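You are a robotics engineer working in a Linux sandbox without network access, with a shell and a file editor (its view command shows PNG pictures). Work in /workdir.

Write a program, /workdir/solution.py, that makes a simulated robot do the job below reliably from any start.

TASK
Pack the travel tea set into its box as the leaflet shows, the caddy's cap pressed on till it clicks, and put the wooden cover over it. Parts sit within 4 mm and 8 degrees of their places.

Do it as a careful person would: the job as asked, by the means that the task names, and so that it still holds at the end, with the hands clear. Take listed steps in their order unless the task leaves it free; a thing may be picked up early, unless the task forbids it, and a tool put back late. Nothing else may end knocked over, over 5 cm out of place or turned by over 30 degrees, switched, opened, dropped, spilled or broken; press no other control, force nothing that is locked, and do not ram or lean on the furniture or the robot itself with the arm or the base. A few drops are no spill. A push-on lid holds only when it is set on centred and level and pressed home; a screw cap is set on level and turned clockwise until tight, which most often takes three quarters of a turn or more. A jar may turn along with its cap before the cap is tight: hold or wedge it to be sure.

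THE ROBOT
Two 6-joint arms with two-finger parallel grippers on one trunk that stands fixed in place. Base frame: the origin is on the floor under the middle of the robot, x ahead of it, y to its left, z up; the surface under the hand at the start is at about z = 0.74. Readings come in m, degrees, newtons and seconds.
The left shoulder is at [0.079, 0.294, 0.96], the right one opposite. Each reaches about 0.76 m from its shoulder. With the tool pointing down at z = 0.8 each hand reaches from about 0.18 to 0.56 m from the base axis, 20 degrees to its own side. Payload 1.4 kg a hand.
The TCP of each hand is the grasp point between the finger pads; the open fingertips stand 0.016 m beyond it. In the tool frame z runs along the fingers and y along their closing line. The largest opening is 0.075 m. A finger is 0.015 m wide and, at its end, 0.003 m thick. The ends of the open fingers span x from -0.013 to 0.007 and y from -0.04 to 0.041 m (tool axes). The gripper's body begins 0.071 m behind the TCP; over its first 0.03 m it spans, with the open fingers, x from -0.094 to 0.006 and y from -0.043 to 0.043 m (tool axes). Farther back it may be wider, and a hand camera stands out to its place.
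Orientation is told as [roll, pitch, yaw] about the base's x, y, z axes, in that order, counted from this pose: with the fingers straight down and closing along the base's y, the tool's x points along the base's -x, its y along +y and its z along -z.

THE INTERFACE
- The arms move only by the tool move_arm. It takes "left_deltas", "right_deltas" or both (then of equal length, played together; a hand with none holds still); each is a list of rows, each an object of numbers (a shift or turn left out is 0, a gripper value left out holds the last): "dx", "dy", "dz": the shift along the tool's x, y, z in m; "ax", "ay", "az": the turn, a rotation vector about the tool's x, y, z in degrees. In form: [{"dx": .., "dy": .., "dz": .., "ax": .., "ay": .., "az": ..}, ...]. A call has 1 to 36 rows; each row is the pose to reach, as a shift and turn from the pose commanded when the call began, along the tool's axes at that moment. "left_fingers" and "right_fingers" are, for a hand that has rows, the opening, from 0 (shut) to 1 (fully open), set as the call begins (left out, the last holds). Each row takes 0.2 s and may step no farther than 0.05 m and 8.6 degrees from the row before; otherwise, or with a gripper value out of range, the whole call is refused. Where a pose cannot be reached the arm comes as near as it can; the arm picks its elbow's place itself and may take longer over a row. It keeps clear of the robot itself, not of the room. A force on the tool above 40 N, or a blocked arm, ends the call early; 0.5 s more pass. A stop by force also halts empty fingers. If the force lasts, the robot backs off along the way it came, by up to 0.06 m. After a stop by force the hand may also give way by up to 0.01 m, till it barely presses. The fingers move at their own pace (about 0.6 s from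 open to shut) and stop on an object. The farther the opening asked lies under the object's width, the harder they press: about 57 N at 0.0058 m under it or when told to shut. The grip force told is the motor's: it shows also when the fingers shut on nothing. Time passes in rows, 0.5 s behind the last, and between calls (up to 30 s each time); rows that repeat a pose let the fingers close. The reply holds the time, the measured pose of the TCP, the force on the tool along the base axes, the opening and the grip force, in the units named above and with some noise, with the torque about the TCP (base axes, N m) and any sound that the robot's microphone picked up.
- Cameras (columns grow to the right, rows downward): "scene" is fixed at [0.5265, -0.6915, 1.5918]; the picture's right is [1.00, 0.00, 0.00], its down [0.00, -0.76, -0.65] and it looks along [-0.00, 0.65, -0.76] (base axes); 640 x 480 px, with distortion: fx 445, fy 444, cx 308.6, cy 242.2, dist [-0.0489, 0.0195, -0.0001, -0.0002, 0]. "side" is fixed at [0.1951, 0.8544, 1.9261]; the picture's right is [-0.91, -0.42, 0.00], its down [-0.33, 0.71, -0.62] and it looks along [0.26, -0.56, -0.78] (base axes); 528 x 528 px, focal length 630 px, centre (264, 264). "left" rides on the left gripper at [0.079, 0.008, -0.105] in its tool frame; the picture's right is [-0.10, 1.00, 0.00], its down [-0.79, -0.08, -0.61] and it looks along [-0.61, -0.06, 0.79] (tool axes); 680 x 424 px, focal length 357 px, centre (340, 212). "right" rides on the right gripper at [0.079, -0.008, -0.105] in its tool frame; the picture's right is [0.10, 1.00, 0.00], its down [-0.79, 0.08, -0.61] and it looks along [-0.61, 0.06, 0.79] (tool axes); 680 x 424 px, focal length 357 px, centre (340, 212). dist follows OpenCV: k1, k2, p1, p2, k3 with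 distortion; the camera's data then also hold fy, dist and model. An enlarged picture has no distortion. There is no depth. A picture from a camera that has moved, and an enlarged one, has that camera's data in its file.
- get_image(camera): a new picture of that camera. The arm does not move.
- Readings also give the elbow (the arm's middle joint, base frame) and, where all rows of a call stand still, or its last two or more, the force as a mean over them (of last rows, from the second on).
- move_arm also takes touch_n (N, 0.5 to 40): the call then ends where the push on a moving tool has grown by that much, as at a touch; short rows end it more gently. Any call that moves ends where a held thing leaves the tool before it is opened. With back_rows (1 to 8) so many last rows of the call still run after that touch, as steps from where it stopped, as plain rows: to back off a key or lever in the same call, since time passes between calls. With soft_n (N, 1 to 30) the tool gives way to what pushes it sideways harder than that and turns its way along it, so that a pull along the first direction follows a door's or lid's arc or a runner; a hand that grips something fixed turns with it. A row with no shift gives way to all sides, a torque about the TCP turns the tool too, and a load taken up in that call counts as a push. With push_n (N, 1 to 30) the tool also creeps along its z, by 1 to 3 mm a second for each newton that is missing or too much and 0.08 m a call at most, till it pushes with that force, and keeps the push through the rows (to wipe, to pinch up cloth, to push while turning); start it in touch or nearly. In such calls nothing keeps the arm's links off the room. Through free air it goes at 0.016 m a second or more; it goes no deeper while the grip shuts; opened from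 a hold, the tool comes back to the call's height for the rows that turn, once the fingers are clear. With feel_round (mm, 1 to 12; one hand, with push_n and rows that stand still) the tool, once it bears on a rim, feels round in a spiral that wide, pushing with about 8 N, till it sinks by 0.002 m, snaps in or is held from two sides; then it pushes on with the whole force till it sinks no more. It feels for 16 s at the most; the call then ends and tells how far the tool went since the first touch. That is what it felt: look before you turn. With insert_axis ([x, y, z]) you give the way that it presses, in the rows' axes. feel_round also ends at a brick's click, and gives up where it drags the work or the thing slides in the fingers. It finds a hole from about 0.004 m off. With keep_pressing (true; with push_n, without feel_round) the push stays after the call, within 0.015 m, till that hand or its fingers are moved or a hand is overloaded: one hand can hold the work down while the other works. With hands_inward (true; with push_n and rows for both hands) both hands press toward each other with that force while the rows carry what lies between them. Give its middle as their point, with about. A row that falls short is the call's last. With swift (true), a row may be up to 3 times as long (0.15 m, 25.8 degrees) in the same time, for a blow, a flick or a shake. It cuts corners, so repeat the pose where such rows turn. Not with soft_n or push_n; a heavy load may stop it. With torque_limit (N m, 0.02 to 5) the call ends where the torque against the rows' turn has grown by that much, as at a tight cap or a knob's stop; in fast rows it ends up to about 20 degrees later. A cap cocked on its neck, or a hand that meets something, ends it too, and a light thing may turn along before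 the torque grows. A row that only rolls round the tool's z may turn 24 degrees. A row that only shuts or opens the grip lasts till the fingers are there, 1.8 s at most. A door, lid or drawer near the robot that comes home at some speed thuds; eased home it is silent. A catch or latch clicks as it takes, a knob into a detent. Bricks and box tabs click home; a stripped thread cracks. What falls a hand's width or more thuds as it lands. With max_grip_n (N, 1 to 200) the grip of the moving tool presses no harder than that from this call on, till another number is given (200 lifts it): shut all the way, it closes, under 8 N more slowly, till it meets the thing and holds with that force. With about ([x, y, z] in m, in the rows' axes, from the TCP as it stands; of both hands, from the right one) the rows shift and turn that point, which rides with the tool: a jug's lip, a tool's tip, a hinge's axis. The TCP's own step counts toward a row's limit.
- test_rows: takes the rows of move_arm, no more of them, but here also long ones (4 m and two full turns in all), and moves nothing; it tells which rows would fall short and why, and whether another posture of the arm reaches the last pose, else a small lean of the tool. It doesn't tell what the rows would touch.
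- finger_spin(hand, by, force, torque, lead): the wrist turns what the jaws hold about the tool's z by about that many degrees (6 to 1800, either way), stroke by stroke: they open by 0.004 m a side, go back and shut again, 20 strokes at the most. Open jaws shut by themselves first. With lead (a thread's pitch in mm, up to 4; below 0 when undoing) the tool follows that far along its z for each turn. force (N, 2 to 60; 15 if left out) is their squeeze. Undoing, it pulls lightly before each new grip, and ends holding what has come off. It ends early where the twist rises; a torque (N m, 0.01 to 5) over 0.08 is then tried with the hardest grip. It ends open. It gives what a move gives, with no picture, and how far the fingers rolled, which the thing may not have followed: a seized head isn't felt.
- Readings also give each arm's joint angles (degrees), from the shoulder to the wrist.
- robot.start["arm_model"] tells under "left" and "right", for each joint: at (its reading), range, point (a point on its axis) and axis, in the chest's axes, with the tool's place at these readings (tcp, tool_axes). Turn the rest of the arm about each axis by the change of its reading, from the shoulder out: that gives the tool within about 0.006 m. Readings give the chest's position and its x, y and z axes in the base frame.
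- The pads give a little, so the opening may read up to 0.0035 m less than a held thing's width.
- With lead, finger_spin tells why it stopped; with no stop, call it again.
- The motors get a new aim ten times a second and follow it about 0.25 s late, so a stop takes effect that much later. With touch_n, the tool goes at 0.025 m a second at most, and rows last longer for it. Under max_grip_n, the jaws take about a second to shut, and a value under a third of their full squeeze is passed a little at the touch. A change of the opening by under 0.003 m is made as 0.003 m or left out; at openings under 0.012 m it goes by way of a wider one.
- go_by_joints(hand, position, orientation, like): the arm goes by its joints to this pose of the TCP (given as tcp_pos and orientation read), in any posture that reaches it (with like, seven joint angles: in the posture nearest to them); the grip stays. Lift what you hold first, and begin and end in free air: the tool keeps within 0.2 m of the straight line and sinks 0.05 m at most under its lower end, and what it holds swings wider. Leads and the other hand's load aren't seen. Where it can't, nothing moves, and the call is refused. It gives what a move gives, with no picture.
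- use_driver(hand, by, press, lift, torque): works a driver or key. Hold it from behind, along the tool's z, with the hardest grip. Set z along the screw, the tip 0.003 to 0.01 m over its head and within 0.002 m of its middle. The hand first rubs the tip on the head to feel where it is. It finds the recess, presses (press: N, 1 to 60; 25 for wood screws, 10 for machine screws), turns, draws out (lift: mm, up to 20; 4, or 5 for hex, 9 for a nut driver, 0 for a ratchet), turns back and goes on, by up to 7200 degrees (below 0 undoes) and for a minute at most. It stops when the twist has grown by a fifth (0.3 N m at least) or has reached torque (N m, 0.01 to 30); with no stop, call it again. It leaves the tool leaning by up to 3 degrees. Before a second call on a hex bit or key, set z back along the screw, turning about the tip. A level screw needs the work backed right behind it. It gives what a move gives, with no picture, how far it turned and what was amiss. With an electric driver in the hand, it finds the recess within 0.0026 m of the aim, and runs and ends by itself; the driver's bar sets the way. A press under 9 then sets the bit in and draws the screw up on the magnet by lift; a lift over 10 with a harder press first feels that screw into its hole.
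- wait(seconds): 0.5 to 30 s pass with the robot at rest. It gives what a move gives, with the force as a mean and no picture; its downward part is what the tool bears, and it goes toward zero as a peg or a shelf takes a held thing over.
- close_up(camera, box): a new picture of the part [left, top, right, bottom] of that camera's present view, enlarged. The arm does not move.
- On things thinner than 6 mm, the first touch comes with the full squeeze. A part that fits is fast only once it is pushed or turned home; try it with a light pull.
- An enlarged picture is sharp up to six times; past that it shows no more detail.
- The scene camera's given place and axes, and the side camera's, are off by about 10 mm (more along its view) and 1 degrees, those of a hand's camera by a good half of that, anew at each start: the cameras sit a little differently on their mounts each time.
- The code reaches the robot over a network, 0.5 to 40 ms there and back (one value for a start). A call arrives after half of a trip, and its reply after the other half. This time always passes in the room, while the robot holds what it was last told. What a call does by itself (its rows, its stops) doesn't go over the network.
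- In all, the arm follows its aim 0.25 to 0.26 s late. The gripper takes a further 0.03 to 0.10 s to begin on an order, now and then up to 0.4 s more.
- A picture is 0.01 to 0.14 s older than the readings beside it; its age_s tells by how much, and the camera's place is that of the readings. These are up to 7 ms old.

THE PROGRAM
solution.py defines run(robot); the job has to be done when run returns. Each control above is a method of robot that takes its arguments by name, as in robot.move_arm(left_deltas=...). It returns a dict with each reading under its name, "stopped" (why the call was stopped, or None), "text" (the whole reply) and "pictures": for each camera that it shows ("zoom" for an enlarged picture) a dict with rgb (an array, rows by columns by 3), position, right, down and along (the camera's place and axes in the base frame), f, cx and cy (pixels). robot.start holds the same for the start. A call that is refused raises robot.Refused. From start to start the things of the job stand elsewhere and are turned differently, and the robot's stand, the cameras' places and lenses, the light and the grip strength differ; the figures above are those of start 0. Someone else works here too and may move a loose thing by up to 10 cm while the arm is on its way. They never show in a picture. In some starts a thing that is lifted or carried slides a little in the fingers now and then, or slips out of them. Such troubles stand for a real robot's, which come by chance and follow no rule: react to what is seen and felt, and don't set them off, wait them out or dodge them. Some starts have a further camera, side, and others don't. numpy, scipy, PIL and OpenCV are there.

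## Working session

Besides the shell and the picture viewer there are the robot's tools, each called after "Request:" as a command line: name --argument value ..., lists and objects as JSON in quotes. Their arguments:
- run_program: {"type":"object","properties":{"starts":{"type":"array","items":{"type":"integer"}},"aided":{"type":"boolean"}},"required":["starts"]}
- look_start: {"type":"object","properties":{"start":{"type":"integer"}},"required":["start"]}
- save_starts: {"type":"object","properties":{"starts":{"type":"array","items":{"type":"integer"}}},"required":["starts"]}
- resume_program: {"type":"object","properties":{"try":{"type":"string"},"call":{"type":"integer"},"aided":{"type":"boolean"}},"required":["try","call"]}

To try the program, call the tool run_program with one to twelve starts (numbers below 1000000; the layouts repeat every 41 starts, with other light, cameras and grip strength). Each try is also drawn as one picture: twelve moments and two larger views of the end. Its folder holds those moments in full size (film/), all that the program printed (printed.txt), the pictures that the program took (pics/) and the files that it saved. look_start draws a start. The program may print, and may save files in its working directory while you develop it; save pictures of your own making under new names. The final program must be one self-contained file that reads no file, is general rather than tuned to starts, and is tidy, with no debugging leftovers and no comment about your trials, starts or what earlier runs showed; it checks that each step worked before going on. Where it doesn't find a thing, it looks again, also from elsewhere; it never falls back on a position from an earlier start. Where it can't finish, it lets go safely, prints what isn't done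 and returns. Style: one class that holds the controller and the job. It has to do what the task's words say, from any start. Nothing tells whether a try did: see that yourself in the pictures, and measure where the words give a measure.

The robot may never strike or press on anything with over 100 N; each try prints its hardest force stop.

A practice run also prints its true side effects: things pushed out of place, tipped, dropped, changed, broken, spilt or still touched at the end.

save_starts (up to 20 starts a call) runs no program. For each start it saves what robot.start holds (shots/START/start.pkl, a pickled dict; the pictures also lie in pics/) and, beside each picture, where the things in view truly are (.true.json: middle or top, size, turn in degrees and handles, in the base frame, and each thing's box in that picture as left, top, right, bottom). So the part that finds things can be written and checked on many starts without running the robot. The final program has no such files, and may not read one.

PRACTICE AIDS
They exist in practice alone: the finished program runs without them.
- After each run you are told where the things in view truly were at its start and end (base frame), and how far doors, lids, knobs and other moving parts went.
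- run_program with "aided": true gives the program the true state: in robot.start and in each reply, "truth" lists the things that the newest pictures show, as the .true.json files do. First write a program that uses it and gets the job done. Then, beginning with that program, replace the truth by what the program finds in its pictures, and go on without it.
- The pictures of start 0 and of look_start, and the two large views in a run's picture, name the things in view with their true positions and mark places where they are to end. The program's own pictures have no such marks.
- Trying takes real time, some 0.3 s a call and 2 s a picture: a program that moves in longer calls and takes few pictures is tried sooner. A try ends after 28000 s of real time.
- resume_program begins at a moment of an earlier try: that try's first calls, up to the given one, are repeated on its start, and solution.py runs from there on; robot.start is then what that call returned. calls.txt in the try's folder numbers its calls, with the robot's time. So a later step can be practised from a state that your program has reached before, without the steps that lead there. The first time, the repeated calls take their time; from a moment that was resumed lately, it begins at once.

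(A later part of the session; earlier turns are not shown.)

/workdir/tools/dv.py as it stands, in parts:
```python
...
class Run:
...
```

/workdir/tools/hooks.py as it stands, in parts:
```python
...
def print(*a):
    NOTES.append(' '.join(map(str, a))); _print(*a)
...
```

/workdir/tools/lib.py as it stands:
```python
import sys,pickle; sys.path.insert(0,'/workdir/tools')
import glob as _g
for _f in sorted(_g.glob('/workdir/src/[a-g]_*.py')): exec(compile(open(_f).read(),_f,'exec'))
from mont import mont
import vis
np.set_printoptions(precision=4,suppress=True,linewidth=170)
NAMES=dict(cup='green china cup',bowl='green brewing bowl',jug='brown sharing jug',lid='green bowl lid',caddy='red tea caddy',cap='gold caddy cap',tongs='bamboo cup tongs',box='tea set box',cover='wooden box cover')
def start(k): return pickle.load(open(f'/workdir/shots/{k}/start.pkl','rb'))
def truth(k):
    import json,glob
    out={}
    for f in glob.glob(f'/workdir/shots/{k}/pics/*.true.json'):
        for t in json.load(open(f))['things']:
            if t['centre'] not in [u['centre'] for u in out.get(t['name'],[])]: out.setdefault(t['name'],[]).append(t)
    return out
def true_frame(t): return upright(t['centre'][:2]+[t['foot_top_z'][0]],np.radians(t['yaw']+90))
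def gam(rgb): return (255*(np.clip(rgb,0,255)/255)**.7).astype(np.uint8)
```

```bash
cd /workdir && cat src/d_vision.py src/c_models.py
```

```text
# ------------------------------------------------------------------ vision

PAINT_AXES = np.array([[1 / 3, 1 / 3, 1 / 3], [-2, 2, 0], [0, 1.4, -1.4]], np.float32)
RAY_STEPS = np.cumsum(np.linspace(1.5, 13, 26)) * MM


def tones(rgb):
    """Brightness, greenness and yellowness; their differences don't depend on the light."""
    return np.log(np.maximum(rgb, 0) + 20) @ PAINT_AXES.T


def make_view(picture, camera):
    rgb = cv2.GaussianBlur(picture["rgb"].astype(np.float32), (0, 0), 0.7)
    return Record(rgb=rgb, camera=camera, focal=picture["f"], slopes={},
                  centre=np.array([picture["cx"], picture["cy"]]) - 0.5,
                  hidden=np.zeros(rgb.shape[:2], np.uint8))


def camera_of(picture):
    axes = np.transpose([picture["right"], picture["down"], picture["along"]])
    return pose(picture["position"], Rotation.from_matrix(axes).as_matrix())


def project(view, points):
    local = (points - view.camera[:3, 3]) @ view.camera[:3, :3]
    return local[..., :2] / np.maximum(local[..., 2:], 0.01) * view.focal + view.centre


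def lookup(image, pixels, method=cv2.INTER_LINEAR):
    pixels = pixels.astype(np.float32)
    return cv2.remap(image, pixels[..., 0], pixels[..., 1], method, borderMode=cv2.BORDER_REPLICATE)


def in_sight(view, pixels):
    height, width = view.hidden.shape
    inside = np.all((pixels > 4) & (pixels < [width - 5, height - 5]), -1)
    column, row = np.moveaxis(np.clip(pixels, 0, [width - 1, height - 1]).astype(int), -1, 0)
    return inside & (view.hidden[row, column] == 0)


def hide(view, points):
    """Marks the outline of these points, and a margin, as hidden."""
    outline = cv2.convexHull(project(view, points).round().astype(np.int32))
    cv2.fillConvexPoly(view.hidden, outline, 1)
    cv2.polylines(view.hidden, [outline], True, 1, 8)


def hide_hand(view, tool, width):
    """Marks what the camera's own fingers and gripper cover."""
    body = np.array([(x, y, -66) for x in (9, -94) for y in (-60, 60)]) * MM
    for corners in (*both_fingers(np.vstack([FINGER, FINGER_ROOT]), width), body):
        hide(view, carry(tool, corners))


def cone_outline(side, eye):
    """The two lines where a cone turns away from the eye."""
    length = np.linalg.norm(side.end - side.start)
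    axis, flare = (side.end - side.start) / length, (side.radii[1] - side.radii[0]) / length
    height = (eye - side.start) @ axis
    toward = eye - side.start - height * axis
    cosine = (side.radii[0] + flare * height) / (np.linalg.norm(toward) + 1e-9)
    if abs(cosine) > 0.95:
        return np.zeros((0, 12))
    along = (np.arange(side.count)[:, None] + 0.5) / side.count * length
    rows = []
    for sign in (-1, 1):
        outward = cosine * unit(toward) + sign * np.sqrt(1 - cosine ** 2) * np.cross(axis, unit(toward))
        points = side.start + along * axis + (side.radii[0] + flare * along) * outward
        rows.append(np.c_[points, np.tile(np.r_[axis + flare * outward, -outward, side.paint], (side.count, 1))])
    return np.vstack(rows)


def facing_edges(view, model, frame, others=()):
    """Points, normals in the picture and paints of the edges that no body hides."""
    eye = carry(inverse(frame), view.camera[:3, 3])
    sight = unit(eye - model.edges[:, :3])
    first, second = np.sum(sight * model.edges[:, 12:15], 1), np.sum(sight * model.edges[:, 15:18], 1)
    shown = np.where(model.edges[:, 18] > 0, first * second < 0, (first > 0.05) & (second > 0.05))
    rows = np.vstack([model.edges[shown, :12]] + [cone_outline(side, eye) for side in model.cones])
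    rays = rows[:, None, :3] + unit(eye - rows[:, :3])[:, None] * RAY_STEPS[:, None]
    free = model.body(rays).min(1) > -0.7 * MM
    for other, place in others:
        free &= other.body(carry(inverse(place) @ frame, rays)).min(1) > 0.3 * MM
    rows = rows[free & ((carry(frame, rows[:, :3]) - view.camera[:3, 3]) @ view.camera[:3, 2] > 0.03)]
    pixels, ahead, inward = (project(view, carry(frame, rows[:, :3] + 1e-4 * step))
                             for step in (0, rows[:, 3:6], rows[:, 6:9]))
    normals = unit((ahead - pixels)[:, ::-1] * [-1, 1])
    normals *= np.where(np.sum(normals * (inward - pixels), 1) < 0, -1, 1)[:, None]
    return rows[:, :3], normals, rows[:, 9:12]


def trace(view, pixels, normals, paints, reach):
    """Looks along each normal for a sharp edge: how far, whether found, whether the paint is right."""
    steps = np.arange(-reach - 5, reach + 5.1, 0.5)
    line = pixels[:, None] + steps[:, None] * normals[:, None]
    aside = (normals[:, ::-1] * [-1, 1])[:, None]
    colours = sum(lookup(view.rgb, line + k * aside, cv2.INTER_CUBIC) for k in (-1.5, 0, 1.5)) / 3
    shades = tones(colours)
    painted = np.einsum("nsc,nc->ns", shades, paints)
    behind = np.max([np.roll(painted, -depth, 1) for depth in (3, 6, 9)], 0) - np.roll(painted, 3, 1)
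    fitting = np.where(paints.any(1, keepdims=True), np.clip(behind / 0.2 - 0.15, 0, 1), 1)
    sharpness = np.linalg.norm((np.roll(shades, -2, 1) - np.roll(shades, 2, 1)) * [2, 0.8, 0.8], axis=2)
    peak = (sharpness >= np.roll(sharpness, 1, 1)) & (sharpness > np.roll(sharpness, -1, 1))
    peak &= (sharpness > 0.07) & (np.abs(steps) <= reach)
    merit = peak * (fitting + 0.04) * np.minimum(sharpness, 0.5) * np.exp(-1.5 * (steps / reach) ** 2)
    best = merit.argmax(1)
    # The middle of the edge is taken from the plain colours, where blur doesn't shift it.
    change = np.roll(colours, -1, 1) - np.roll(colours, 1, 1)
    rise = np.einsum("nsc,nc->ns", change, change[np.arange(len(best)), best])
    rise *= np.abs(steps - steps[best, None]) <= 1.5
    rise = np.maximum(rise - 0.4 * rise.max(1, keepdims=True), 0) + 1e-9
    return rise @ steps / rise.sum(1), merit.max(1) > 0.01, fitting[np.arange(len(best)), best] > 0.03


def fit(views, model, frame, sigma, others=(), reaches=(9, 6, 4, 3, 2.5), expected=None):
    """Moves the model from frame until its edges lie on those in the pictures.

    sigma tells how far it may be from the expected pose.  quality is the share of
    the edges in sight that were met, and seen is their share of all facing edges.
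    """
    expected = frame if expected is None else expected
    for reach in reaches:
        matches, proper, facing, shown = [], [], 0, 0
        for view in views:
            points, normals, paints = facing_edges(view, model, frame, others)
            pixels = project(view, carry(frame, points))
            clear = in_sight(view, pixels)
            facing, shown = facing + len(points), shown + clear.sum()
            if clear.any():
                offsets, found, painted = trace(view, pixels[clear], normals[clear], paints[clear], reach)
                goals = np.sum(pixels * normals, 1)[clear] + offsets
                matches.append((view, points[clear][found], normals[clear][found], goals[found]))
                proper += list(painted[found])
        if sum(proper) < 12:
            return Record(frame=frame, quality=0.0, seen=shown / max(facing, 1), count=0)
        for _ in range(3):
            misses, slopes = (np.concatenate(part) for part in zip(*(edge_misses(frame, *m) for m in matches)))
            scale = max(0.5, reach / 5)
            weights = 1 / (scale ** 2 + misses ** 2) * min(0.5, 60 / len(misses))
            certainty = slopes.T @ (weights[:, None] * slopes)
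            pull = difference(frame, expected) / sigma ** 2 - slopes.T @ (weights * misses)
            frame = nudged(frame, np.linalg.solve(certainty + np.diag(sigma ** -2), pull))
    met = np.sum((np.abs(misses) < 1.2) & proper)
    return Record(frame=frame, start=expected, quality=met / shown, seen=shown / facing, count=met)


def edge_misses(frame, view, points, normals, goals):
    """Pixels by which edge points miss their goals, and how a nudge changes that."""
    to_camera = inverse(view.camera) @ frame
    local = carry(to_camera, points)
    flat = np.sum(local[:, :2] / local[:, 2:] * normals, 1)
    pull = (np.c_[normals, -flat] * view.focal / local[:, 2:]) @ to_camera[:3, :3]
    return flat * view.focal + normals @ view.centre - goals, np.c_[pull, np.cross(points, pull)]


def paint_slopes(view, paint, blur):
    """The gradient of a paint over the picture."""
    if (paint, blur) not in view.slopes:
        smooth = cv2.GaussianBlur(tones(view.rgb) @ np.float32(paint), (0, 0), blur)
        view.slopes[paint, blur] = np.dstack([cv2.Sobel(smooth, -1, 1, 0), cv2.Sobel(smooth, -1, 0, 1)]) * (blur / 3)
    return view.slopes[paint, blur]


def scan(view, model, frame, shifts, blur, others=()):
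    """How well the model's painted edges lie on the picture after each shift."""
    points, normals, paints = facing_edges(view, model, frame, others)
    painted = np.flatnonzero(paints.any(1))
    painted = painted[::1 + len(painted) // 100]
    total, shown = np.zeros(len(shifts)), np.zeros(len(shifts))
    for paint in set(map(tuple, paints[painted])):
        rows = painted[(paints[painted] == paint).all(1)]
        pixels = project(view, carry(frame, points[rows]) + shifts[:, None])
        slopes, clear = lookup(paint_slopes(view, paint, blur), pixels), in_sight(view, pixels)
        length = np.hypot(slopes[..., 0], slopes[..., 1]) + 1e-6
        cosine = np.einsum("snc,nc->sn", slopes, normals[rows]) / length
        total += np.sum(clear * cosine * cosine * cosine * length / (length + 0.08), 1)
        shown += clear.sum(1)
    return total / np.maximum(shown, max(0.7 * len(painted), 12))


def search(view, model, frame, span, yaws=(0,), blur=2.0, others=(), count=3):
    """The likeliest places of the model within span of frame, at the same height."""
    step = blur * np.linalg.norm(frame[:3, 3] - view.camera[:3, 3]) / view.focal
    tiles = int(np.ceil(span / (12 * step)))
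    ticks = np.linspace(-1, 1, 2 * int(span / tiles / step) + 3) * span / tiles
    shifts = np.array([(x, y, 0) for x in ticks for y in ticks])
    places = []
    for i, j in np.ndindex(tiles, tiles):
        middle = shifted(frame, np.array([2 * i + 1 - tiles, 2 * j + 1 - tiles, 0]) * span / tiles)
        for yaw in yaws:
            trial = middle @ upright((0, 0, 0), yaw)
            scores = scan(view, model, trial, shifts, blur, others)
            places.append((scores.max(), shifted(trial, shifts[scores.argmax()])))
    chosen = []
    for score, place in sorted(places, key=lambda entry: -entry[0]):
        apart = all(np.linalg.norm(place[:3, 3] - other[:3, 3]) > 6 * step for other in chosen)
        if apart and score > 0.1 and len(chosen) < count:
            chosen.append(place)
    return chosen


def support(match):
    return match.quality * match.count


def best_fit(views, model, frames, sigma, others=(), reaches=(14, 9, 6, 4, 3, 2.5), expected=None):
    """The fit, from any of the frames, that meets the most edges."""
    fits = [fit(views, model, frame, sigma, others, reaches, expected) for frame in frames]
    return max(fits, key=support, default=Record(frame=np.eye(4), quality=0.0, seen=0.0, count=0))


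def settle(view, model, frames, sigma, others, reaches):
    """Fits from the frames, and again from beside the result, where a twin edge may have held it."""
    close = (4, 3, 2.5, 2.5)
    match = max((best_fit([view], model, frames, sigma, others, steps) for steps in (reaches, close)), key=support)
    if match.quality < 0.25:
        return match
    beside = [shifted(match.frame, view.camera[:3, 1] * step * MM) for step in (-1.2, 1.2)]
    return max(match, best_fit([view], model, beside, sigma, others, close, match.start), key=support)


def fit_mount(picture, mount, width):
    """Where the camera really sits on the gripper, from the outline of the fingers."""
    red = dict(picture, rgb=picture["rgb"][..., [0, 0, 0]])
    view, model = make_view(red, mount), finger_shape(width)
    sideways, depths = np.arange(-16, 17), np.arange(-24, 25, 2)
    shifts = np.array(np.meshgrid(sideways, sideways, depths)).reshape(3, -1).T @ mount[:3, :3].T * MM
    guess = pose(shifts[scan(view, model, np.eye(4), shifts, 2.5).argmax()])
    match = fit([view], model, guess, spread(8, 8, 0.5, 0.5), reaches=(10, 8, 6, 4, 3, 2.5, 2.5))
    return inverse(match.frame) @ mount, match.quality


def spout_yaw(view, jug, others):
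    """The turn of the jug that lays the edges of its spout best on the picture."""
    yaws, scores = np.arange(-180, 180) * DEG, []
    for yaw in yaws:
        frame = jug @ upright((0, 0, 0), yaw)
        points, normals, _ = facing_edges(view, SPOUT, frame, [(SHAPES["jug"], jug), *others])
        pixels = project(view, carry(frame, points))
        slopes = lookup(paint_slopes(view, CLAY, 1.5), pixels[None])[0] if len(points) else normals
        length = np.linalg.norm(slopes, axis=1) + 1e-6
        scores.append(np.sum(in_sight(view, pixels) * (np.sum(slopes * normals, 1) / length) ** 5 * length / (length + 0.1)))
    return yaws[np.argmax(scores)], max(scores)
SLAB_TOP, FOAM_TOP, CRADLE_TOP = 12, 25.7, 32.7
HOLES = dict(bowl=((40, 78), 26.7), jug=((40, -6), 27.2), caddy=((40, -83), 24.2), cup=((-43, 82), 21.8))
CRADLE = (-46, -36)
BAR_HEIGHT = 113


def box_shape():
    top, slab = rectangle(83.5, 122.5), rectangle(89.7, 128.7, 12)
    edges = [level_edge(top, FOAM_TOP, 90, 0, OUTLINE, FOAM), level_edge(top, FOAM_TOP, 90, 0, RIDGE, ANY),
             level_edge(top, SLAB_TOP, 0, 90, GROOVE, FOAM), level_edge(slab, 0.5, 0, -90, OUTLINE, WOOD)]
    for centre, radius in HOLES.values():
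        rim = circle(radius, centre, 44)
        edges += [level_edge(rim, FOAM_TOP, 90, 180, OUTLINE, FOAM), level_edge(rim, FOAM_TOP, 90, 180, RIDGE, ANY),
                  level_edge(rim, SLAB_TOP, 180, 90, GROOVE, FOAM)]
    for end in (-1, 1):
        for x, y, face in ((14.5, 76.5, 0), (10.5, 72.5, 180)):
            wall = np.add(CRADLE, end * np.array([(x, 22), (x, y), (-x, y), (-x, 22)]))
            edges.append(level_edge(polyline(wall, 9), CRADLE_TOP, 90, face, RIDGE, ANY))
    foam = block(83.5, 122.5, 0, FOAM_TOP)
    walls, slot, gap = (block(x, y, 0, top, CRADLE) for x, y, top in ((14.5, 76.5, CRADLE_TOP), (10.5, 72.5, 99), (99, 22, 99)))

    def cradle(points):
        return np.max([walls(points), -slot(points), -gap(points)], 0)

    def holed_foam(points):
        holes = [radius * MM - np.linalg.norm(points[..., :2] - np.array(centre) * MM, axis=-1)
                 for centre, radius in HOLES.values()]
        return np.max([foam(points), *holes], 0)
    return shape(edges, [], union(holed_foam, cradle, block(90, 129, 0, SLAB_TOP)), CRADLE_TOP, 157)


def cover_shape():
    rim = rectangle(89.8, 128.8, 7)
    edges = [level_edge(rim, 86.7, 90, 0, OUTLINE, ANY), level_edge(rim, 86.7, 90, 0, RIDGE, ANY),
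             level_edge(rectangle(89.8, 128.8, 12), 0.2, 0, -90, OUTLINE, WOOD),
             level_edge(rectangle(89.8, 128.8, 11), 0.2, 0, -90, OUTLINE, ANY),
             corner_edges(89.7, 128.7, 0, 87, OUTLINE, WOOD), corner_edges(89.7, 128.7, 0, 87, RIDGE, ANY)]
    handle = [cone((0, -32, BAR_HEIGHT), (0, 32, BAR_HEIGHT), (5.8, 5.8), GOLD, 20)]
    handle += [cone((0, y, 88), (0, y, 102), (5.8, 5.8), GOLD, 7) for y in (-45, 45)]
    posts = [block(4, 4, 87, 112, (0, y)) for y in (-45, 45)]
    body = union(block(90, 129, 0, 87), block(4, 42, BAR_HEIGHT - 4, BAR_HEIGHT + 4), *posts)
    return shape(edges, handle, body, 121, 157)


def lid_shape():
    edges = [level_edge(circle(33), 6, 0, -90, OUTLINE, GREEN), level_edge(circle(33), 7.9, 0, 78, OUTLINE, GREEN),
             level_edge(circle(9.4, count=20), 27.3, -10, 85, OUTLINE, ANY)]
    profile = [(0, 27), (5.9, 27), (6, 33), (7.9, 33), (11.5, 18), (13.5, 7.5), (17, 7.5), (28, 9.5)]
    return shape(edges, [cone((0, 0, 17), (0, 0, 27), (7.5, 9.4), ANY, 6)], turned_body(profile), 28, 33)


def caddy_shape():
    edges = [level_edge(circle(23), 0, 0, -90, OUTLINE, RED), level_edge(circle(23), 49.4, 0, 80, RIDGE, RED),
             level_edge(circle(20.7), 58.5, 0, 70, OUTLINE, ANY), level_edge(circle(18.7), 59.5, 180, 90, OUTLINE, ANY)]
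    sides = [cone((0, 0, 0), (0, 0, 49), (23, 23), RED, 20), cone((0, 0, 52), (0, 0, 58), (20.7, 20.7), ANY, 4)]
    return shape(edges, sides, turned_body([(0, 23), (49.4, 23), (50.5, 20.7), (58.5, 20.7), (59.5, 19)]), 60, 23)


def cap_shape():
    edges = [level_edge(circle(23), 0, 0, -90, OUTLINE, GOLD), level_edge(circle(23), 14.5, 0, 45, OUTLINE, GOLD),
             level_edge(circle(21.7), 15.9, 45, 90, OUTLINE, GOLD), level_edge(circle(21.6), 16, 45, 90, RIDGE, ANY),
             level_edge(circle(23, count=32), 14.5, 0, 45, RIDGE, ANY)]
    side = cone((0, 0, 0), (0, 0, 14.5), (23, 23), GOLD, 7)
    return shape(edges, [side], turned_body([(0, 23), (14.5, 23), (16, 21.5)]), 16, 23)


def tongs_shape():
    """Two strips that bow out from the joint, which is at the +y end."""
    outer, inner = np.array([(6.5, -70), (8.35, -29), (5.2, 50), (5, 69)]), np.array([(2.6, 50), (5.9, -29), (4.1, -70)])
    sides = [polyline(line, 6) for strip in (outer, inner) for line in (strip, strip[::-1] * [-1, 1])]
    ends = [polyline(line, 0.8) for line in ([(4, 69.6), (-4, 69.6)], [(-2, 50.3), (2, 50.3)],
                                             [(4.4, -70), (6.2, -70)], [(-6.2, -70), (-4.4, -70)])]
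    edges = []
    for path in sides + ends:
        edges += [level_edge(path, 0.2, 0, -90, OUTLINE, BAMBOO), level_edge(path, 16, 0, 90, OUTLINE, BAMBOO),
                  level_edge(path, 16, 0, 90, RIDGE, ANY)]
    heights = np.linspace(2, 14, 6)[:, None] * UP
    for x, y in ((6.5, -70), (-6.5, -70), (4.8, 69.8), (-4.8, 69.8)):
        edges.append(edge(heights + [x, y, 0], np.sign([x, 0, 0]), np.sign([0, y, 0]), OUTLINE, BAMBOO))

    def body(points):
        middle = np.interp(points[..., 1], [-0.07, -0.029, 0.05], [5.3 * MM, 7.1 * MM, 3.9 * MM])
        return np.maximum(block(9, 70, 0, 16)(points), np.abs(np.abs(points[..., 0]) - middle) - 1.2 * MM)
    return shape(edges, [], union(body, block(5, 10, 0, 16, (0, 60))), 16, 70)


def spout_shape():
    """The jug's spout, a wedge that points along +y."""
    tip, keel = np.array([0, 36, 62.0]), np.array([0, 27, 47.0])
    shares = np.linspace(0.05, 0.8, 10)[:, None]
    roots = [np.array([side * 9, 26.5, 61.5]) for side in (-1, 1)]
    cheeks = [unit(np.cross(root - tip, keel - tip)) * side for side, root in zip((-1, 1), roots)]
    edges = [edge(tip + shares * (root - tip), UP, cheek, OUTLINE, CLAY) for root, cheek in zip(roots, cheeks)]
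    edges.append(edge(tip + shares * (keel - tip), *cheeks, OUTLINE, CLAY))
    return shape(edges, [], block(3, 2, 57, 61, (0, 29)), 62, 36)


SHAPES = dict(box=box_shape(), cover=cover_shape(), lid=lid_shape(), caddy=caddy_shape(), cap=cap_shape(),
              tongs=tongs_shape(),
              cup=vessel(GREEN, GREEN, 14, (4.4, 17.1), (31.2, 25), (32, 23.9)),
              bowl=vessel(GREEN, GREEN, 18, (4.4, 22.6), (48.9, 32), (50, 30.8)),
              jug=vessel(CLAY, RED, 22, (2.2, 23.8), (60.9, 28), (62, 26.9)))
SPOUT = spout_shape()

# The outline of a finger as its camera sees it: x, distance from the pad's face, z.
FINGER = np.array([(7.1, 20.5, -46), (7, 13.5, -29), (6.6, 7.3, -13.2), (6.3, 2.5, 14.6), (5.5, 0, 14.4),
                   (-4.8, 0, 14.3), (-17.3, 0, 0.3), (-34.8, 1.1, -19.5), (-48.6, 2, -35)]) * MM
FINGER_ROOT = np.array([(-78, 3, -68), (-40, 30, -70), (7, 31, -70), (7, 27, -59)]) * MM
OPENING = 0.075


def both_fingers(points, width):
    return [(points + [0, width / 2, 0]) * [1, side, 1] for side in (-1, 1)]


def finger_shape(width):
    rows = []
    for side, corners in zip((-1, 1), both_fingers(FINGER, width)):
        for k, count in enumerate((7, 7, 12, 2, 3, 4, 8, 6)):
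            start, end = corners[k], corners[k + 1]
            points = start + (end - start) * (np.arange(count)[:, None] + 0.5) / count
            inward = (0, -side, 0) if k < 3 else (0, 0, -1) if k == 3 else (0, side, 0)
            rows.append(np.c_[points, np.tile(np.r_[unit(end - start), inward, DARK], (count, 1))])
    rows = np.vstack(rows)
    to_camera = np.tile([0.6, 0, -0.8], (len(rows), 2))
    return shape([np.c_[rows, to_camera, np.zeros(len(rows))]], [], lambda points: points[..., 0] * 0 + 1, 0, 0)


def finger_points(width):
    rim = np.vstack([FINGER, FINGER_ROOT])
    rim = np.vstack([rim, (rim + np.roll(rim, 1, 0)) / 2])
    pad = np.array([(x, 0, z) for z in range(5, -60, -10) for x in np.linspace(7, 0.9 * z - 16, 4)]) * MM
    return np.vstack(both_fingers(np.vstack([rim, pad]), width))


def bulk_points():
    """Points on the gripper's body, the wrist and the camera, in the tool frame."""
    body = [(x, y, z) for x in (-94, -60, -27, 7) for y in (-43, 0, 43) for z in (-71, -101)]
    wrist = [(x, y, z) for x, y in ((-80, 0), (-8, 0), (-44, -36), (-44, 36)) for z in (-140, -190, -230)]
    camera = (85, 0, -113) + np.vstack([np.eye(3), -np.eye(3), (0.7, 0, 0.7)]) * (20, 28, 20)
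    return np.vstack([body, wrist, camera, (20, 0, -115), (45, 0, -110)]) * MM


BULK = bulk_points()
```

```bash
cd /workdir && cat tools/dv.py tools/devtail.py tools/hooks.py; ls runs/022_start1 runs/022_start1/pics | head -30
```

```text
from lib import *
import glob,os
from PIL import Image
class Run:
    def __init__(s,name):
        s.dir=sorted(glob.glob(f'/workdir/runs/{name}*'))[-1]; d=pickle.load(open(s.dir+'/dev.pkl','rb')); s.log=d['log']; s.arms={a['hand']:Record(**a) for a in d['arms']}; s.start=d['start']
        s.views={e['n']:e for e in s.log if e['what']=='view'}
        s.files=dict(zip([e['n'] for e in s.log if e['what']=='call' and e['name'] in('get_image','close_up')][::-1],sorted([f for f in glob.glob(s.dir+'/pics/*.png') if '/000_' not in f],key=lambda f:int(os.path.basename(f).split('_')[0]))[::-1]))
    def of(s,what): return [e for e in s.log if e['what']==what]
    def rgb(s,n): return np.array(Image.open(s.files[n]).convert('RGB'))
    def view(s,n):
        e=s.views[n]; v=make_view(dict(rgb=s.rgb(n),f=e['focal'],cx=e['centre'][0]+.5,cy=e['centre'][1]+.5),e['camera']); hide_hand(v,e['tool'],e['width']); return v
    def fits(s,n): return [e for e in s.log if e['what']=='fit' and e['n']==n and e['kind']]
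    def overlay(s,n,scale=1,which=None):
        v=s.view(n); im=cv2.resize(gam(s.rgb(n)),None,fx=scale,fy=scale,interpolation=cv2.INTER_CUBIC); best=[]
        for e in sorted(s.fits(n),key=lambda e:-e['match']['quality']*e['match']['count']):
            m=e['match']
            if m['count'] and not any(b['kind']==e['kind'] and np.linalg.norm(b['match']['frame'][:3,3]-m['frame'][:3,3])<(0.2 if e['kind'] in('box','cover') else 0.006 if e['kind']=='cup' else 0.02) for b in best) and (which is None or e['kind'] in which): best.append(e)
        for k,e in enumerate(best[:12]):
            m=e['match']; dots(im,v,SHAPES[e['kind']],m['frame'],[(SHAPES[a],b) for a,b in e['others'] if a],scale,COL[k%6])
            cv2.putText(im,f"{e['kind']} q{m['quality']:.2f} s{m['seen']:.2f} n{m['count']}",(4,28+14*k),0,0.45,COL[k%6],1,cv2.LINE_AA)
        return im
    def show(s,ns,cols=3,scale=0.8,zoom=1,which=None,crop=None): mont([s.overlay(n,zoom,which) for n in ns],'/workdir/view/m.png',cols,scale,[str(n) for n in ns],crop)
COL=[(255,0,0),(0,255,255),(255,0,255),(255,255,0),(0,255,0),(80,120,255)]
def dots(im,v,model,frame,others=(),scale=1,col=(255,0,0)):
    P,_,_=facing_edges(v,model,frame,others); px=project(v,carry(frame,P)); vis.draw(im,px[in_sight(v,px)],col,scale,im); return im
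U=np.repeat([MM,DEG],3)
if __name__=='__main__':
    R=Run(sys.argv[1]); ns=[int(a) for a in sys.argv[2:]] or list(R.views); R.show(ns,*( (1,1,2) if len(ns)==1 else (2,1) if len(ns)<=4 else (3,0.8) if len(ns)<=12 else (4,0.62)))


# ======== development wrapper ========
import pickle, time
np.set_printoptions(precision=2, suppress=True, linewidth=200)
LOG = []; STATES = {}; RESUME = None
class Spy:
    def __init__(s, r): s.r = r; s.start = r.start; s.Refused = r.Refused; s.n = 0; s.truth = r.start.get('truth'); s.t = 0; s.seen_text = set()
    def __getattr__(s, name):
        f = getattr(s.r, name)
        def call(**kw):
            out = f(**kw); s.n += 1; s.t = out.get('t', s.t)
            if out.get('truth'): s.truth = out['truth']
            extra = [l for l in out['text'].split('\n') if l and not l.startswith(('t:', 'left_', 'right_', 'chest', 'picture', 'Picture', 'left joints allow', 'right joints allow'))]
            if name == 'move_arm' and (extra or out['stopped']): print(f'   [{s.n}] !!', out['stopped'], extra)
            LOG.append(dict(what='call', n=s.n, name=name, kw={k: v for k, v in kw.items() if 'deltas' not in k}, out={k: v for k, v in out.items() if k not in ('pictures',)}))
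            return out
        return call
_fit = fit
def fit(views, model, frame, sigma, others=(), reaches=(9, 6, 4, 3, 2.5), expected=None):
    m = _fit(views, model, frame, sigma, others, reaches, expected)
    kind = {id(v): k for k, v in SHAPES.items()}
    LOG.append(dict(what='fit', n=getattr(views[0], 'n', 0), kind=kind.get(id(model)), start=frame, sigma=sigma, others=[(kind.get(id(a)), b) for a, b in others], reaches=reaches, expected=expected, match=m))
    return m
class Dev(Packer):
    def say(self, *a): print(f'[{self.robot.n}]', *a)
    def advance(self):
        idx = lambda t: None if t is None else self.things.index(t)
        STATES[self.robot.n] = pickle.dumps(dict(things=[(t.kind, t.frame, t.home, idx(t.base)) for t in self.things], arms=[{k: v for k, v in vars(a).items() if k != 'load'} for a in self.arms], spots=self.spots, pictures={h: {k: v for k, v in p.items()} for h, p in self.robot.start['pictures'].items() if h in ('left', 'right')} if not STATES else None, arm_model=self.robot.start['arm_model']))
        self.say('step', self.next_step()[0])
        super().advance()
    def look(self, arm, zoom=None, times=3):
        v = super().look(arm, zoom, times); v.n = self.robot.n
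        LOG.append(dict(what='view', n=v.n, hand=arm.hand, zoom=zoom is not None, camera=v.camera, focal=v.focal, centre=v.centre, tool=arm.tool, width=arm.width, angles=arm.angles, command=arm.command,
                        things=[(t.kind, t.frame) for t in self.things], box=self.box.frame, truth=self.robot.truth, grip=arm.grip, load=arm.load and arm.load.kind))
        return v
    def drive(self, arm, path, *a, **k):
        before = arm.angles - arm.slack; sag = arm.sag
        try: return super().drive(arm, path, *a, **k)
        finally:
            goal = true_tools(arm.chain, path[-1], arm.errors)[0]
            LOG.append(dict(what='drive', n=self.robot.n, hand=arm.hand, before=before, path=np.array(path), after=arm.angles - arm.slack, lag=arm.command - arm.angles, sag=sag, miss=arm.tool[:3, 3] - goal[:3, 3]))
    def true(self, kind, near=None):
        ts = [t for t in (self.robot.truth or []) if t['name'] == NAMES[kind]]
        if near is not None: ts.sort(key=lambda t: np.linalg.norm(np.array(t['centre']) - near[:3, 3]))
        return ts[0] if ts else None
    def versus(self, kind, frame):
        t = self.true(kind, frame)
        if not t: return ''
        return f"true-belief {(np.r_[t['centre'][:2], t['foot_top_z'][0]] - frame[:3, 3]) / MM} tilt {t['tilt']} yaw {t['yaw'] + 90 - yaw_of(frame) / DEG:.1f}"
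NAMES = dict(cup='green china cup', bowl='green brewing bowl', jug='brown sharing jug', lid='green bowl lid', caddy='red tea caddy', cap='gold caddy cap', tongs='bamboo cup tongs', box='tea set box', cover='wooden box cover')
#HOOKS
def run(robot):
    t0 = time.time(); spy = Spy(robot)
    if RESUME:
        old = pickle.load(open(f'/workdir/runs/{RESUME[0]}/dev.pkl', 'rb')); st = pickle.loads(old['states'][RESUME[1]])
        spy.start = {**old['start'], **robot.start, 'pictures': pickle.loads(old['states'][min(old['states'])])['pictures']}; spy.n = RESUME[1]
    p = Dev(spy)
    if RESUME:
        p.things = [Thing(k, f) for k, f, _, _ in st['things']]; p.box = p.things[0]; p.spots = st['spots']
        for t, (_, _, h, b) in zip(p.things, st['things']): t.home, t.base = h, None if b is None else p.things[b]
        for a, d in zip(p.arms, st['arms']): vars(a).update(d)
        p.calibrate = lambda: None
    try: p.run()
    finally:
        print('real', round(time.time() - t0), 'cpu', round(time.process_time()), 'sim', p.robot.t, 'calls', p.robot.n)
        for e in LOG:
            if e['what'] == 'fit': e['match'] = vars(e['match'])
        pickle.dump(dict(log=LOG, states=STATES, arms=[{k: v for k, v in vars(a).items() if k not in ('load', 'chain', 'home')} for a in p.arms], start={k: v for k, v in spy.start.items() if k != 'pictures'}), open('dev.pkl', 'wb'))
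NOTES = []
def note(self, *a): NOTES.append(f'[{self.robot.n}] ' + ' '.join(map(str, a)))
Dev.say = note
_print = print
def print(*a):
    NOTES.append(' '.join(map(str, a))); _print(*a)
def _calibrate(self):
    Packer.calibrate(self)
    out = []
    for arm in self.arms:
        own = [s for s in self.sightings if s.arm is arm]
        e = pose_errors(self.box.frame @ np.array([s.tool for s in own]), true_tools(arm.chain, [s.angles for s in own], arm.errors))
        out.append(f"{arm.hand} {len(own)} rms {np.sqrt((e[:, :3] ** 2).sum(1).mean()) / MM:.1f}")
    self.say('calibrated', *out, self.versus('box', self.box.frame))
Dev.calibrate = _calibrate
def _pick(self, arm, thing, hold):
    n = self.robot.n
    Packer.pick(self, arm, thing, hold)
    self.say('picked', thing.kind, arm.hand, f"tilt {np.degrees(np.arccos(-arm.tool[2, 2])):.0f} w {arm.width / MM:.1f} calls {self.robot.n - n}", (difference(inverse(hold), arm.grip) / np.repeat([MM, DEG], 3)).round(1))
Dev.pick = _pick
def _deliver(self, arm, base, eye):
    n = self.robot.n
    try: Packer.deliver(self, arm, base, eye)
    finally: self.say('placed calls', self.robot.n - n)
Dev.deliver = _deliver
def _sight(self, arm, base, eye, spot):
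    g = arm.grip
    r = Packer.sight(self, arm, base, eye, spot); u = np.repeat([MM, DEG], 3)
    self.say('  miss', (r[1] / u).round(1), 'grip', (difference(g, arm.grip) / u).round(1), 'sag', (arm.sag / DEG).round(1))
    return r
Dev.sight = _sight
def _seated(self, view, thing):
    v = Packer.seated(self, view, thing)
    seat = thing.base.frame @ SEATS[thing.kind, thing.base.kind].frame
    self.say('seated', thing.kind, v, (difference(seat, thing.frame) / np.repeat([MM, DEG], 3)).round(1))
    return v
Dev.seated = _seated
def _recover(self):
    _print(f'  (at call {self.robot.n})'); Packer.recover(self)
Dev.recover = _recover
def verdict(truth):
    by = lambda k: sorted([t for t in truth if t['name'] == NAMES[k]], key=lambda t: t['centre'][2])
    b = by('box')[0]; B = upright(b['centre'][:2] + [0.74], np.radians(b['yaw'] + 90)); out = []; ok = True
    want = dict(bowl=[(40, 78, 37)], lid=[(40, 78, 70)], jug=[(40, -2, 43)], cup=[(-43, 82, 28 + 10 * k) for k in range(4)], caddy=[(40, -83, 42)], cap=[(40, -83, 71)], tongs=[(-46, -36, 34)], cover=[(0, 0, 72.5)])
    for k, ws in want.items():
        if len(by(k)) < len(ws): out.append(k + ' unseen'); ok = False
        for t, w in zip(by(k), ws):
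            d = carry(inverse(B), t['centre']) / MM - w; yaw = (t['yaw'] - b['yaw'] + 180) % 360 - 180 if k in KEYED else 0
            bad = np.hypot(*d[:2]) > 4 or abs(d[2]) > 1.6 or t['tilt'] > 5 or abs(yaw) > 6; ok &= not bad
            if bad or np.hypot(*d[:2]) > 3.2 or abs(yaw) > 3: out.append(f"{k} {d.round(1)} tilt {t['tilt']} yaw {yaw}")
    return ('OK ' if ok else 'FAIL ') + '; '.join(out)
def _run(self):
    try: Packer.run(self)
    finally:
        if self.robot.truth:
            self.robot.r.get_image; t = self.robot.r.get_image(camera='scene').get('truth'); print('VERDICT', verdict(t))
        open('notes.txt', 'w').write('\n'.join(NOTES) + '\n')
Dev.run = _run
runs/022_start1:
calls.txt
dev.pkl
film
film.png
notes.txt
pics
printed.txt
solution.py

runs/022_start1/pics:
000_left.json
000_left.png
000_right.json
000_right.png
000_scene.json
000_scene.png
000_side.json
000_side.png
005_left.json
005_left.png
008_left.json
008_left.png
010_left.json
010_left.png
013_left.json
013_left.png
015_left.json
015_left.png
018_left.json
```

```bash
cd /workdir && cat runs/022_start1/notes.txt | cut -c1-200 | head -60; cd tools; python - <<'P'
from dv import *
R=Run('022_start1')
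print([(n,e['hand'],e['zoom']) for n,e in R.views.items()])
P
```

```text
[31] calibrated left 7 rms 0.9 right 7 rms 0.8 true-belief [  0.97 -13.04   0.  ] tilt 0 yaw -1.5
[31] step bowl
Trying again, as no cup is to be seen.
[49] step bowl
Trying again, as no cup is to be seen.
[57] step bowl
Trying again, as no cup is to be seen.
[65] step bowl
Trying again, as no cup is to be seen.
[73] step bowl
Stopped, as no cup is to be seen. Not done: the bowl and all that follows it.
VERDICT FAIL bowl [ -17.9 -478.    -8. ] tilt 0 yaw 0; lid [  2.2 241.7 -52. ] tilt 0 yaw 0; jug [ -7.6 413.1  -8. ] tilt 0 yaw 3.0; cup [ 87.  145.6  -8. ] tilt 0 yaw 0; cup [-14.  321.2 -18. ] tilt 
[(4, 'left', False), (6, 'left', False), (8, 'left', False), (10, 'left', False), (12, 'left', False), (14, 'left', False), (16, 'left', False), (19, 'right', False), (21, 'right', False), (23, 'right', False), (25, 'right', False), (27, 'right', False), (29, 'right', False), (31, 'right', False), (33, 'right', False), (35, 'right', False), (36, 'right', True), (37, 'right', True), (38, 'right', True), (39, 'right', True), (42, 'left', False), (43, 'left', True), (44, 'left', True), (45, 'left', True), (46, 'left', True), (47, 'left', True), (48, 'left', True), (51, 'right', False), (53, 'right', False), (56, 'right', False), (60, 'right', False), (62, 'right', False), (64, 'right', False), (67, 'right', False), (70, 'right', False), (73, 'left', False), (75, 'left', False), (79, 'left', False), (81, 'left', False), (83, 'left', False), (86, 'left', False), (89, 'left', False), (91, 'left', False), (92, 'left', True), (94, 'left', False), (96, 'left', False), (100, 'left', False), (102, 'left', False), (104, 'left', False), (107, 'left', False), (111, 'left', False), (112, 'left', True), (113, 'left',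 False), (115, 'left', False), (117, 'left', False), (121, 'left', False), (123, 'left', False), (125, 'left', False), (128, 'left', False), (131, 'left', False), (134, 'right', False), (136, 'right', False), (140, 'right', False), (142, 'right', False), (144, 'right', False), (147, 'right', False), (150, 'right', False), (153, 'left', False), (155, 'left', False), (159, 'left', False), (161, 'left', False), (163, 'left', False), (166, 'left', False), (169, 'left', False), (171, 'left', False), (173, 'left', False), (177, 'left', False), (179, 'left', False), (181, 'left', False), (184, 'left', False), (187, 'left', False), (190, 'right', False), (192, 'right', False), (195, 'right', False), (199, 'right', False), (201, 'right', False), (203, 'right', False), (206, 'right', False), (209, 'right', False), (211, 'right', False), (213, 'right', False), (217, 'right', False), (219, 'right', False), (221, 'right', False), (223, 'right', False), (225, 'right', False), (228, 'right', False), (233, 'right', False), (235, 'right', False), (237, 'right', False), (241, 'right', False), (243, 'right', False), (245, 'right', False), (248, 'right', False), (250, 'right', False), (253, 'right', False), (256, 'right', False), (259, 'left', False), (260, 'left', False), (262, 'left', False), (264, 'left', False), (266, 'left', False), (267, 'left', False), (269, 'right', False), (271, 'right', False), (276, 'right', False), (278, 'left', False), (280, 'left', False), (282, 'left', False), (286, 'left', False)]
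```

```bash
cd /workdir && cat runs/022_start6/notes.txt | cut -c1-220
```

```text
[31] calibrated left 7 rms 0.6 right 7 rms 1.0 true-belief [ 3.46 -0.36  0.  ] tilt 0 yaw -0.0
[31] step bowl
[57] picked bowl right tilt 25 w 62.2 calls 9 [ 0.9 -1.1 -0.9 -0.7  0.3  0.1]
[59]   miss [-2.2  2.  33.5  0.6  1.1  0.6] grip [-0.9  0.5  0.2  0.1  0.3 -0. ] sag [-0.  -0.5  0.2 -0.5  0.1  0. ]
[61]   miss [-0.5 -0.1 16.4  0.4  1.1  0.2] grip [-0.  -0.   0.  -0.1  0.  -0. ] sag [-0.  -0.5  0.1 -0.5  0.1  0. ]
[64]   miss [-0.6 -0.5 -0.5  0.2  1.   0.2] grip [ 1.1 -0.6 -0.5 -0.2 -0.3 -0. ] sag [-0.  -0.5  0.1 -0.5  0.1  0. ]
[64] placed calls 7
[67] seated bowl True [-0.9 -1.1 -0.3 -0.  -0.2 54.3]
[67] step lid
[76] picked lid left tilt 13 w 17.1 calls 9 [ 0.1  0.1  0.9  0.2 -1.  -0. ]
[78]   miss [-0.5  0.3 27.5  0.3 -0.1 -0.2] grip [-0.1  0.4 -0.1  0.6 -0.2  0. ] sag [ 0.  -0.3  0.  -0.2  0.  -0. ]
[80]   miss [ 1.   0.7  8.6  0.5 -1.1 -0.1] grip [-0.  -0.   0.   0.1 -0.1  0. ] sag [ 0.   0.  -0.6  0.3  0.  -0. ]
[82]   miss [-0.2 -0.4  8.1  0.5 -0.6 -0.2] grip [-0.   0.  -0.   0.   0.1  0. ] sag [-0.   0.  -0.6  0.3  0.  -0. ]
[84]   miss [ 0.3 -0.4  0.4  0.2 -0.6 -0.2] grip [-0.2 -0.   0.2 -0.   0.2  0. ] sag [-0.   0.  -0.6  0.3  0.  -0. ]
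[84] placed calls 8
[87] seated lid True [ -0.6  -1.    0.1   0.6   0.4 -84.3]
[87] step jug
[98] picked jug left tilt 22 w 55.2 calls 8 [0.8 0.2 2.5 1.2 0.4 0.1]
[100]   miss [ 0.2 -3.2 38.9 -1.5 -0.6 -0.1] grip [ 2.3 -3.   4.9 -1.9 -1.   0. ] sag [-0.  -0.1 -0.5  0.1 -0.  -0.1]
[102]   miss [-1.2  4.6 13.3 -0.4  0.  -0.2] grip [-1.   1.2  0.5  0.5  0.1 -0. ] sag [ 0.  -0.4 -0.2 -0.4 -0.   0. ]
[104]   miss [ 2.7 -3.2 15.6  0.1  0.6 -0.4] grip [ 1.9 -2.2 -1.1  0.7  0.7  0. ] sag [-0.  -0.3 -0.4 -0.2 -0.   0.1]
[106]   miss [-4.9  2.9 17.7 -0.8  0.8 -0.3] grip [-5.2  3.3  2.5 -1.   0.3  0. ] sag [ 0.  -0.4 -0.4 -0.2 -0.   0.1]
[108]   miss [-1.5  2.8 16.9 -0.   1.2 -0.2] grip [-2.   2.2  1.1  0.7  0.3  0. ] sag [-0.  -0.4 -0.4 -0.2 -0.   0.1]
[110]   miss [ 1.1 -1.  15.9 -0.1  0.9 -0.4] grip [ 0.6 -0.2 -0.2  0.1 -0.2 -0. ] sag [-0.  -0.4 -0.4 -0.1 -0.   0.1]
[112]   miss [ 2.6 -3.3 14.9 -1.1  0.8 -0.4] grip [ 1.6 -2.2 -0.9 -0.9 -0.   0. ] sag [-0.  -0.4 -0.4 -0.1 -0.   0.1]
[114]   miss [-0.3  1.  16.3 -0.7  0.9 -0.2] grip [-0.5  0.7  0.3  0.3  0.   0. ] sag [ 0.  -0.3 -0.5 -0.1 -0.   0.1]
[116]   miss [-0.8  4.4 12.7  0.7  0.7 -0.2] grip [-0.7  3.2  0.8  1.4 -0.2 -0. ] sag [ 0.  -0.3 -0.5 -0.1 -0.   0.1]
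[118]   miss [ 0.4 -1.6 16.2  0.2  0.8 -0.3] grip [-0.  -0.6 -0.2 -0.3  0.1 -0. ] sag [ 0.  -0.2 -0.7  0.1 -0.   0.1]
[120]   miss [ 1.  -2.4 16.   0.1  0.7 -0.3] grip [-0.9  0.4  0.4  0.   0.1 -0. ] sag [ 0.  -0.2 -0.7  0.1 -0.   0.1]
[122]   miss [-1.3  2.2 13.7  0.6  1.1  0. ] grip [ 0.6  0.  -0.1  0.  -0.2  0. ] sag [ 0.  -0.3 -0.6 -0.3 -0.   0.1]
[124]   miss [ 2.7 -2.3 17.   0.3  0.7 -0.1] grip [ 0.8 -0.5 -0.4 -0.1 -0.2  0. ] sag [ 0.  -0.3 -0.4 -0.3 -0.   0.1]
[126]   miss [ 1.2 -1.6 16.7  0.2  0.5 -0.1] grip [ 0.5 -0.3 -0.2 -0.  -0.2  0. ] sag [ 0.  -0.4 -0.3 -0.3 -0.   0.1]
[128]   miss [ 1.6 -1.9 16.1  0.2  0.6 -0.1] grip [-1.5  1.1  0.7  0.1  0.4 -0. ] sag [ 0.  -0.4 -0.3 -0.3 -0.   0.1]
[130]   miss [ 1.5 -2.6 15.9 -0.1  0.6 -0.1] grip [-0.2 -0.5 -0.1 -0.1  0.1  0. ] sag [ 0.  -0.4 -0.3 -0.3 -0.   0.1]
[131] placed calls 33
Trying again, as the jug doesn't go into its place.
[138] step jug
[149] picked jug left tilt 22 w 55.4 calls 8 [ 1.2 -2.5  0.7 -0.1  0.8  0.1]
[151]   miss [-6.5  4.2 32.7  0.8  1.9 -0.1] grip [-3.6  3.3  2.1  0.5  1.   0.1] sag [-0.1 -0.3 -0.3 -0.1 -0.1 -0. ]
[153]   miss [ 0.1  0.8 14.7  0.1  0.   0. ] grip [ 0.7 -0.5 -0.2 -0.2 -0.2  0. ] sag [-0.  -0.4 -0.3 -0.2 -0.1 -0. ]
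[156]   miss [ 3.1 -1.8 -0.2 -0.1 -0.4  0.1] grip [ 1.7 -1.7 -1.2 -0.  -0.1  0. ] sag [-0.  -0.4 -0.3 -0.2 -0.1 -0. ]
[156] placed calls 7
[162] seated jug True [ 1.2 -1.6 -0.1 -0.2  2.   1.2]
[162] step cup
[170] picked cup left tilt 14 w 48.6 calls 8 [ 0.4  0.5  0.8  1.2  0.1 -0.1]
   [171] !! stopped in row 6 (left hand): the held thing left the tool; the commanded pose is now the measured one ['stopped in row 6 (left hand): the held thing left the tool; the commanded pose is now the measured one'
[171] placed calls 1
Trying again, as the left arm stopped: stopped in row 6 (left hand): the held thing left the tool; the commanded pose is now the measured one.
[174] step cup
Trying again, as the cup isn't where it was.
[178] step cup
Trying again, as the cup isn't where it was.
[187] step cup
[198] picked cup left tilt 13 w 48.6 calls 8 [0.1 0.  0.1 0.7 0.6 0.1]
[200]   miss [-0.4  2.6 34.9 -0.6  0.4 -0.2] grip [-0.5 -0.   0.5 -0.6  0.1  0. ] sag [ 0.1 -0.2  0.  -0.2 -0.1  0.1]
[202]   miss [ 1.4 -0.6 16.4 -0.8  0.3 -0.3] grip [ 0.  -0.  -0.1 -0.1  0.  -0. ] sag [ 0.1 -0.2  0.  -0.2 -0.1  0.1]
[205]   miss [-1.1  0.1  0.6 -0.1  0.8 -0.3] grip [-0.3  0.2  0.2  0.6 -0.   0. ] sag [ 0.1 -0.2  0.  -0.2 -0.1  0.1]
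[205] placed calls 7
[208] seated cup True [ -0.5   0.1   0.1   0.1   0.1 -18.3]
[208] step cup
[216] picked cup left tilt 14 w 48.8 calls 8 [-0.9  0.4 -0.6  0.9  0.9  0.1]
[218]   miss [-0.2  1.7 43.5 -0.7 -0.4 -0. ] grip [-0.2 -0.1  0.2 -0.4 -0.3 -0. ] sag [ 0.1 -0.2  0.1 -0.2 -0.1  0. ]
[220]   miss [ 0.9  0.1 24.4 -0.3 -0.2  0.2] grip [-0.1  0.1  0.1  0.2  0.  -0. ] sag [ 0.1 -0.2  0.1 -0.2 -0.1 -0. ]
[223]   miss [ 1.   0.   2.6 -0.2 -0.6  0.2] grip [-0.6  0.1  0.4  0.2  0.3 -0. ] sag [ 0.1 -0.2  0.1 -0.2 -0.1 -0. ]
[223] placed calls 7
[226] seated cup True [ -0.4   0.2  -0.1   0.1   0.  -17.8]
[226] step cup
[234] picked cup left tilt 14 w 49.0 calls 8 [0.5 0.5 1.1 1.2 0.8 0.1]
[236]   miss [-0.5  1.9 43.7 -0.7 -0.2 -0.2] grip [-0.1 -0.1  0.3 -0.5 -0.2 -0. ] sag [ 0.1 -0.1 -0.1 -0.1 -0.   0.1]
[238]   miss [ 2.7 -0.2 25.1 -1.2  0.5 -0.4] grip [-0.3 -0.   0.2 -0.2  0.1  0. ] sag [ 0.1 -0.1 -0.1 -0.1 -0.   0.1]
[240]   miss [-0.3 -0.2 24.3 -0.9 -0.3 -0.4] grip [ 0.   0.  -0.   0.1  0.   0. ] sag [ 0.1 -0.1 -0.1 -0.1 -0.   0.1]
[243]   miss [-0.1 -0.5  3.  -0.1 -0.5 -0.3] grip [-0.2  0.1  0.1  0.1  0.2 -0. ] sag [ 0.1 -0.1 -0.1 -0.1 -0.   0.1]
[243] placed calls 9
[246] seated cup True [ 0.6 -0.4  0.1  0.2 -0.   5.7]
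[246] step cup
[254] picked cup left tilt 14 w 48.3 calls 8 [0.1 0.5 0.7 0.7 1.1 0.2]
   [255] !! stopped in row 10 (left hand): the held thing left the tool; the commanded pose is now the measured one ['stopped in row 10 (left hand): the held thing left the tool; the commanded pose is now the measured on
[255] placed calls 1
Trying again, as the left arm stopped: stopped in row 10 (left hand): the held thing left the tool; the commanded pose is now the measured one.
[258] step cup
Trying again, as the cup isn't where it was.
[262] step cup
Trying again, as no cup is to be seen.
[274] step cup
Trying again, as no cup is to be seen.
[283] step cup
Stopped, as no cup is to be seen. Not done: the cup and all that follows it.
VERDICT FAIL cup [ -7. 296.  -4.] tilt 74 yaw 0; cup [ -0.  -0. -10.] tilt 0 yaw 0; cup [ -1.  -1. -10.] tilt 0 yaw 0; cup [ -0.  -1. -10.] tilt 0 yaw 0; caddy [  -5. -121.   -8.] tilt 0 yaw 0; cap [   2. -208.  -59.] ti
```

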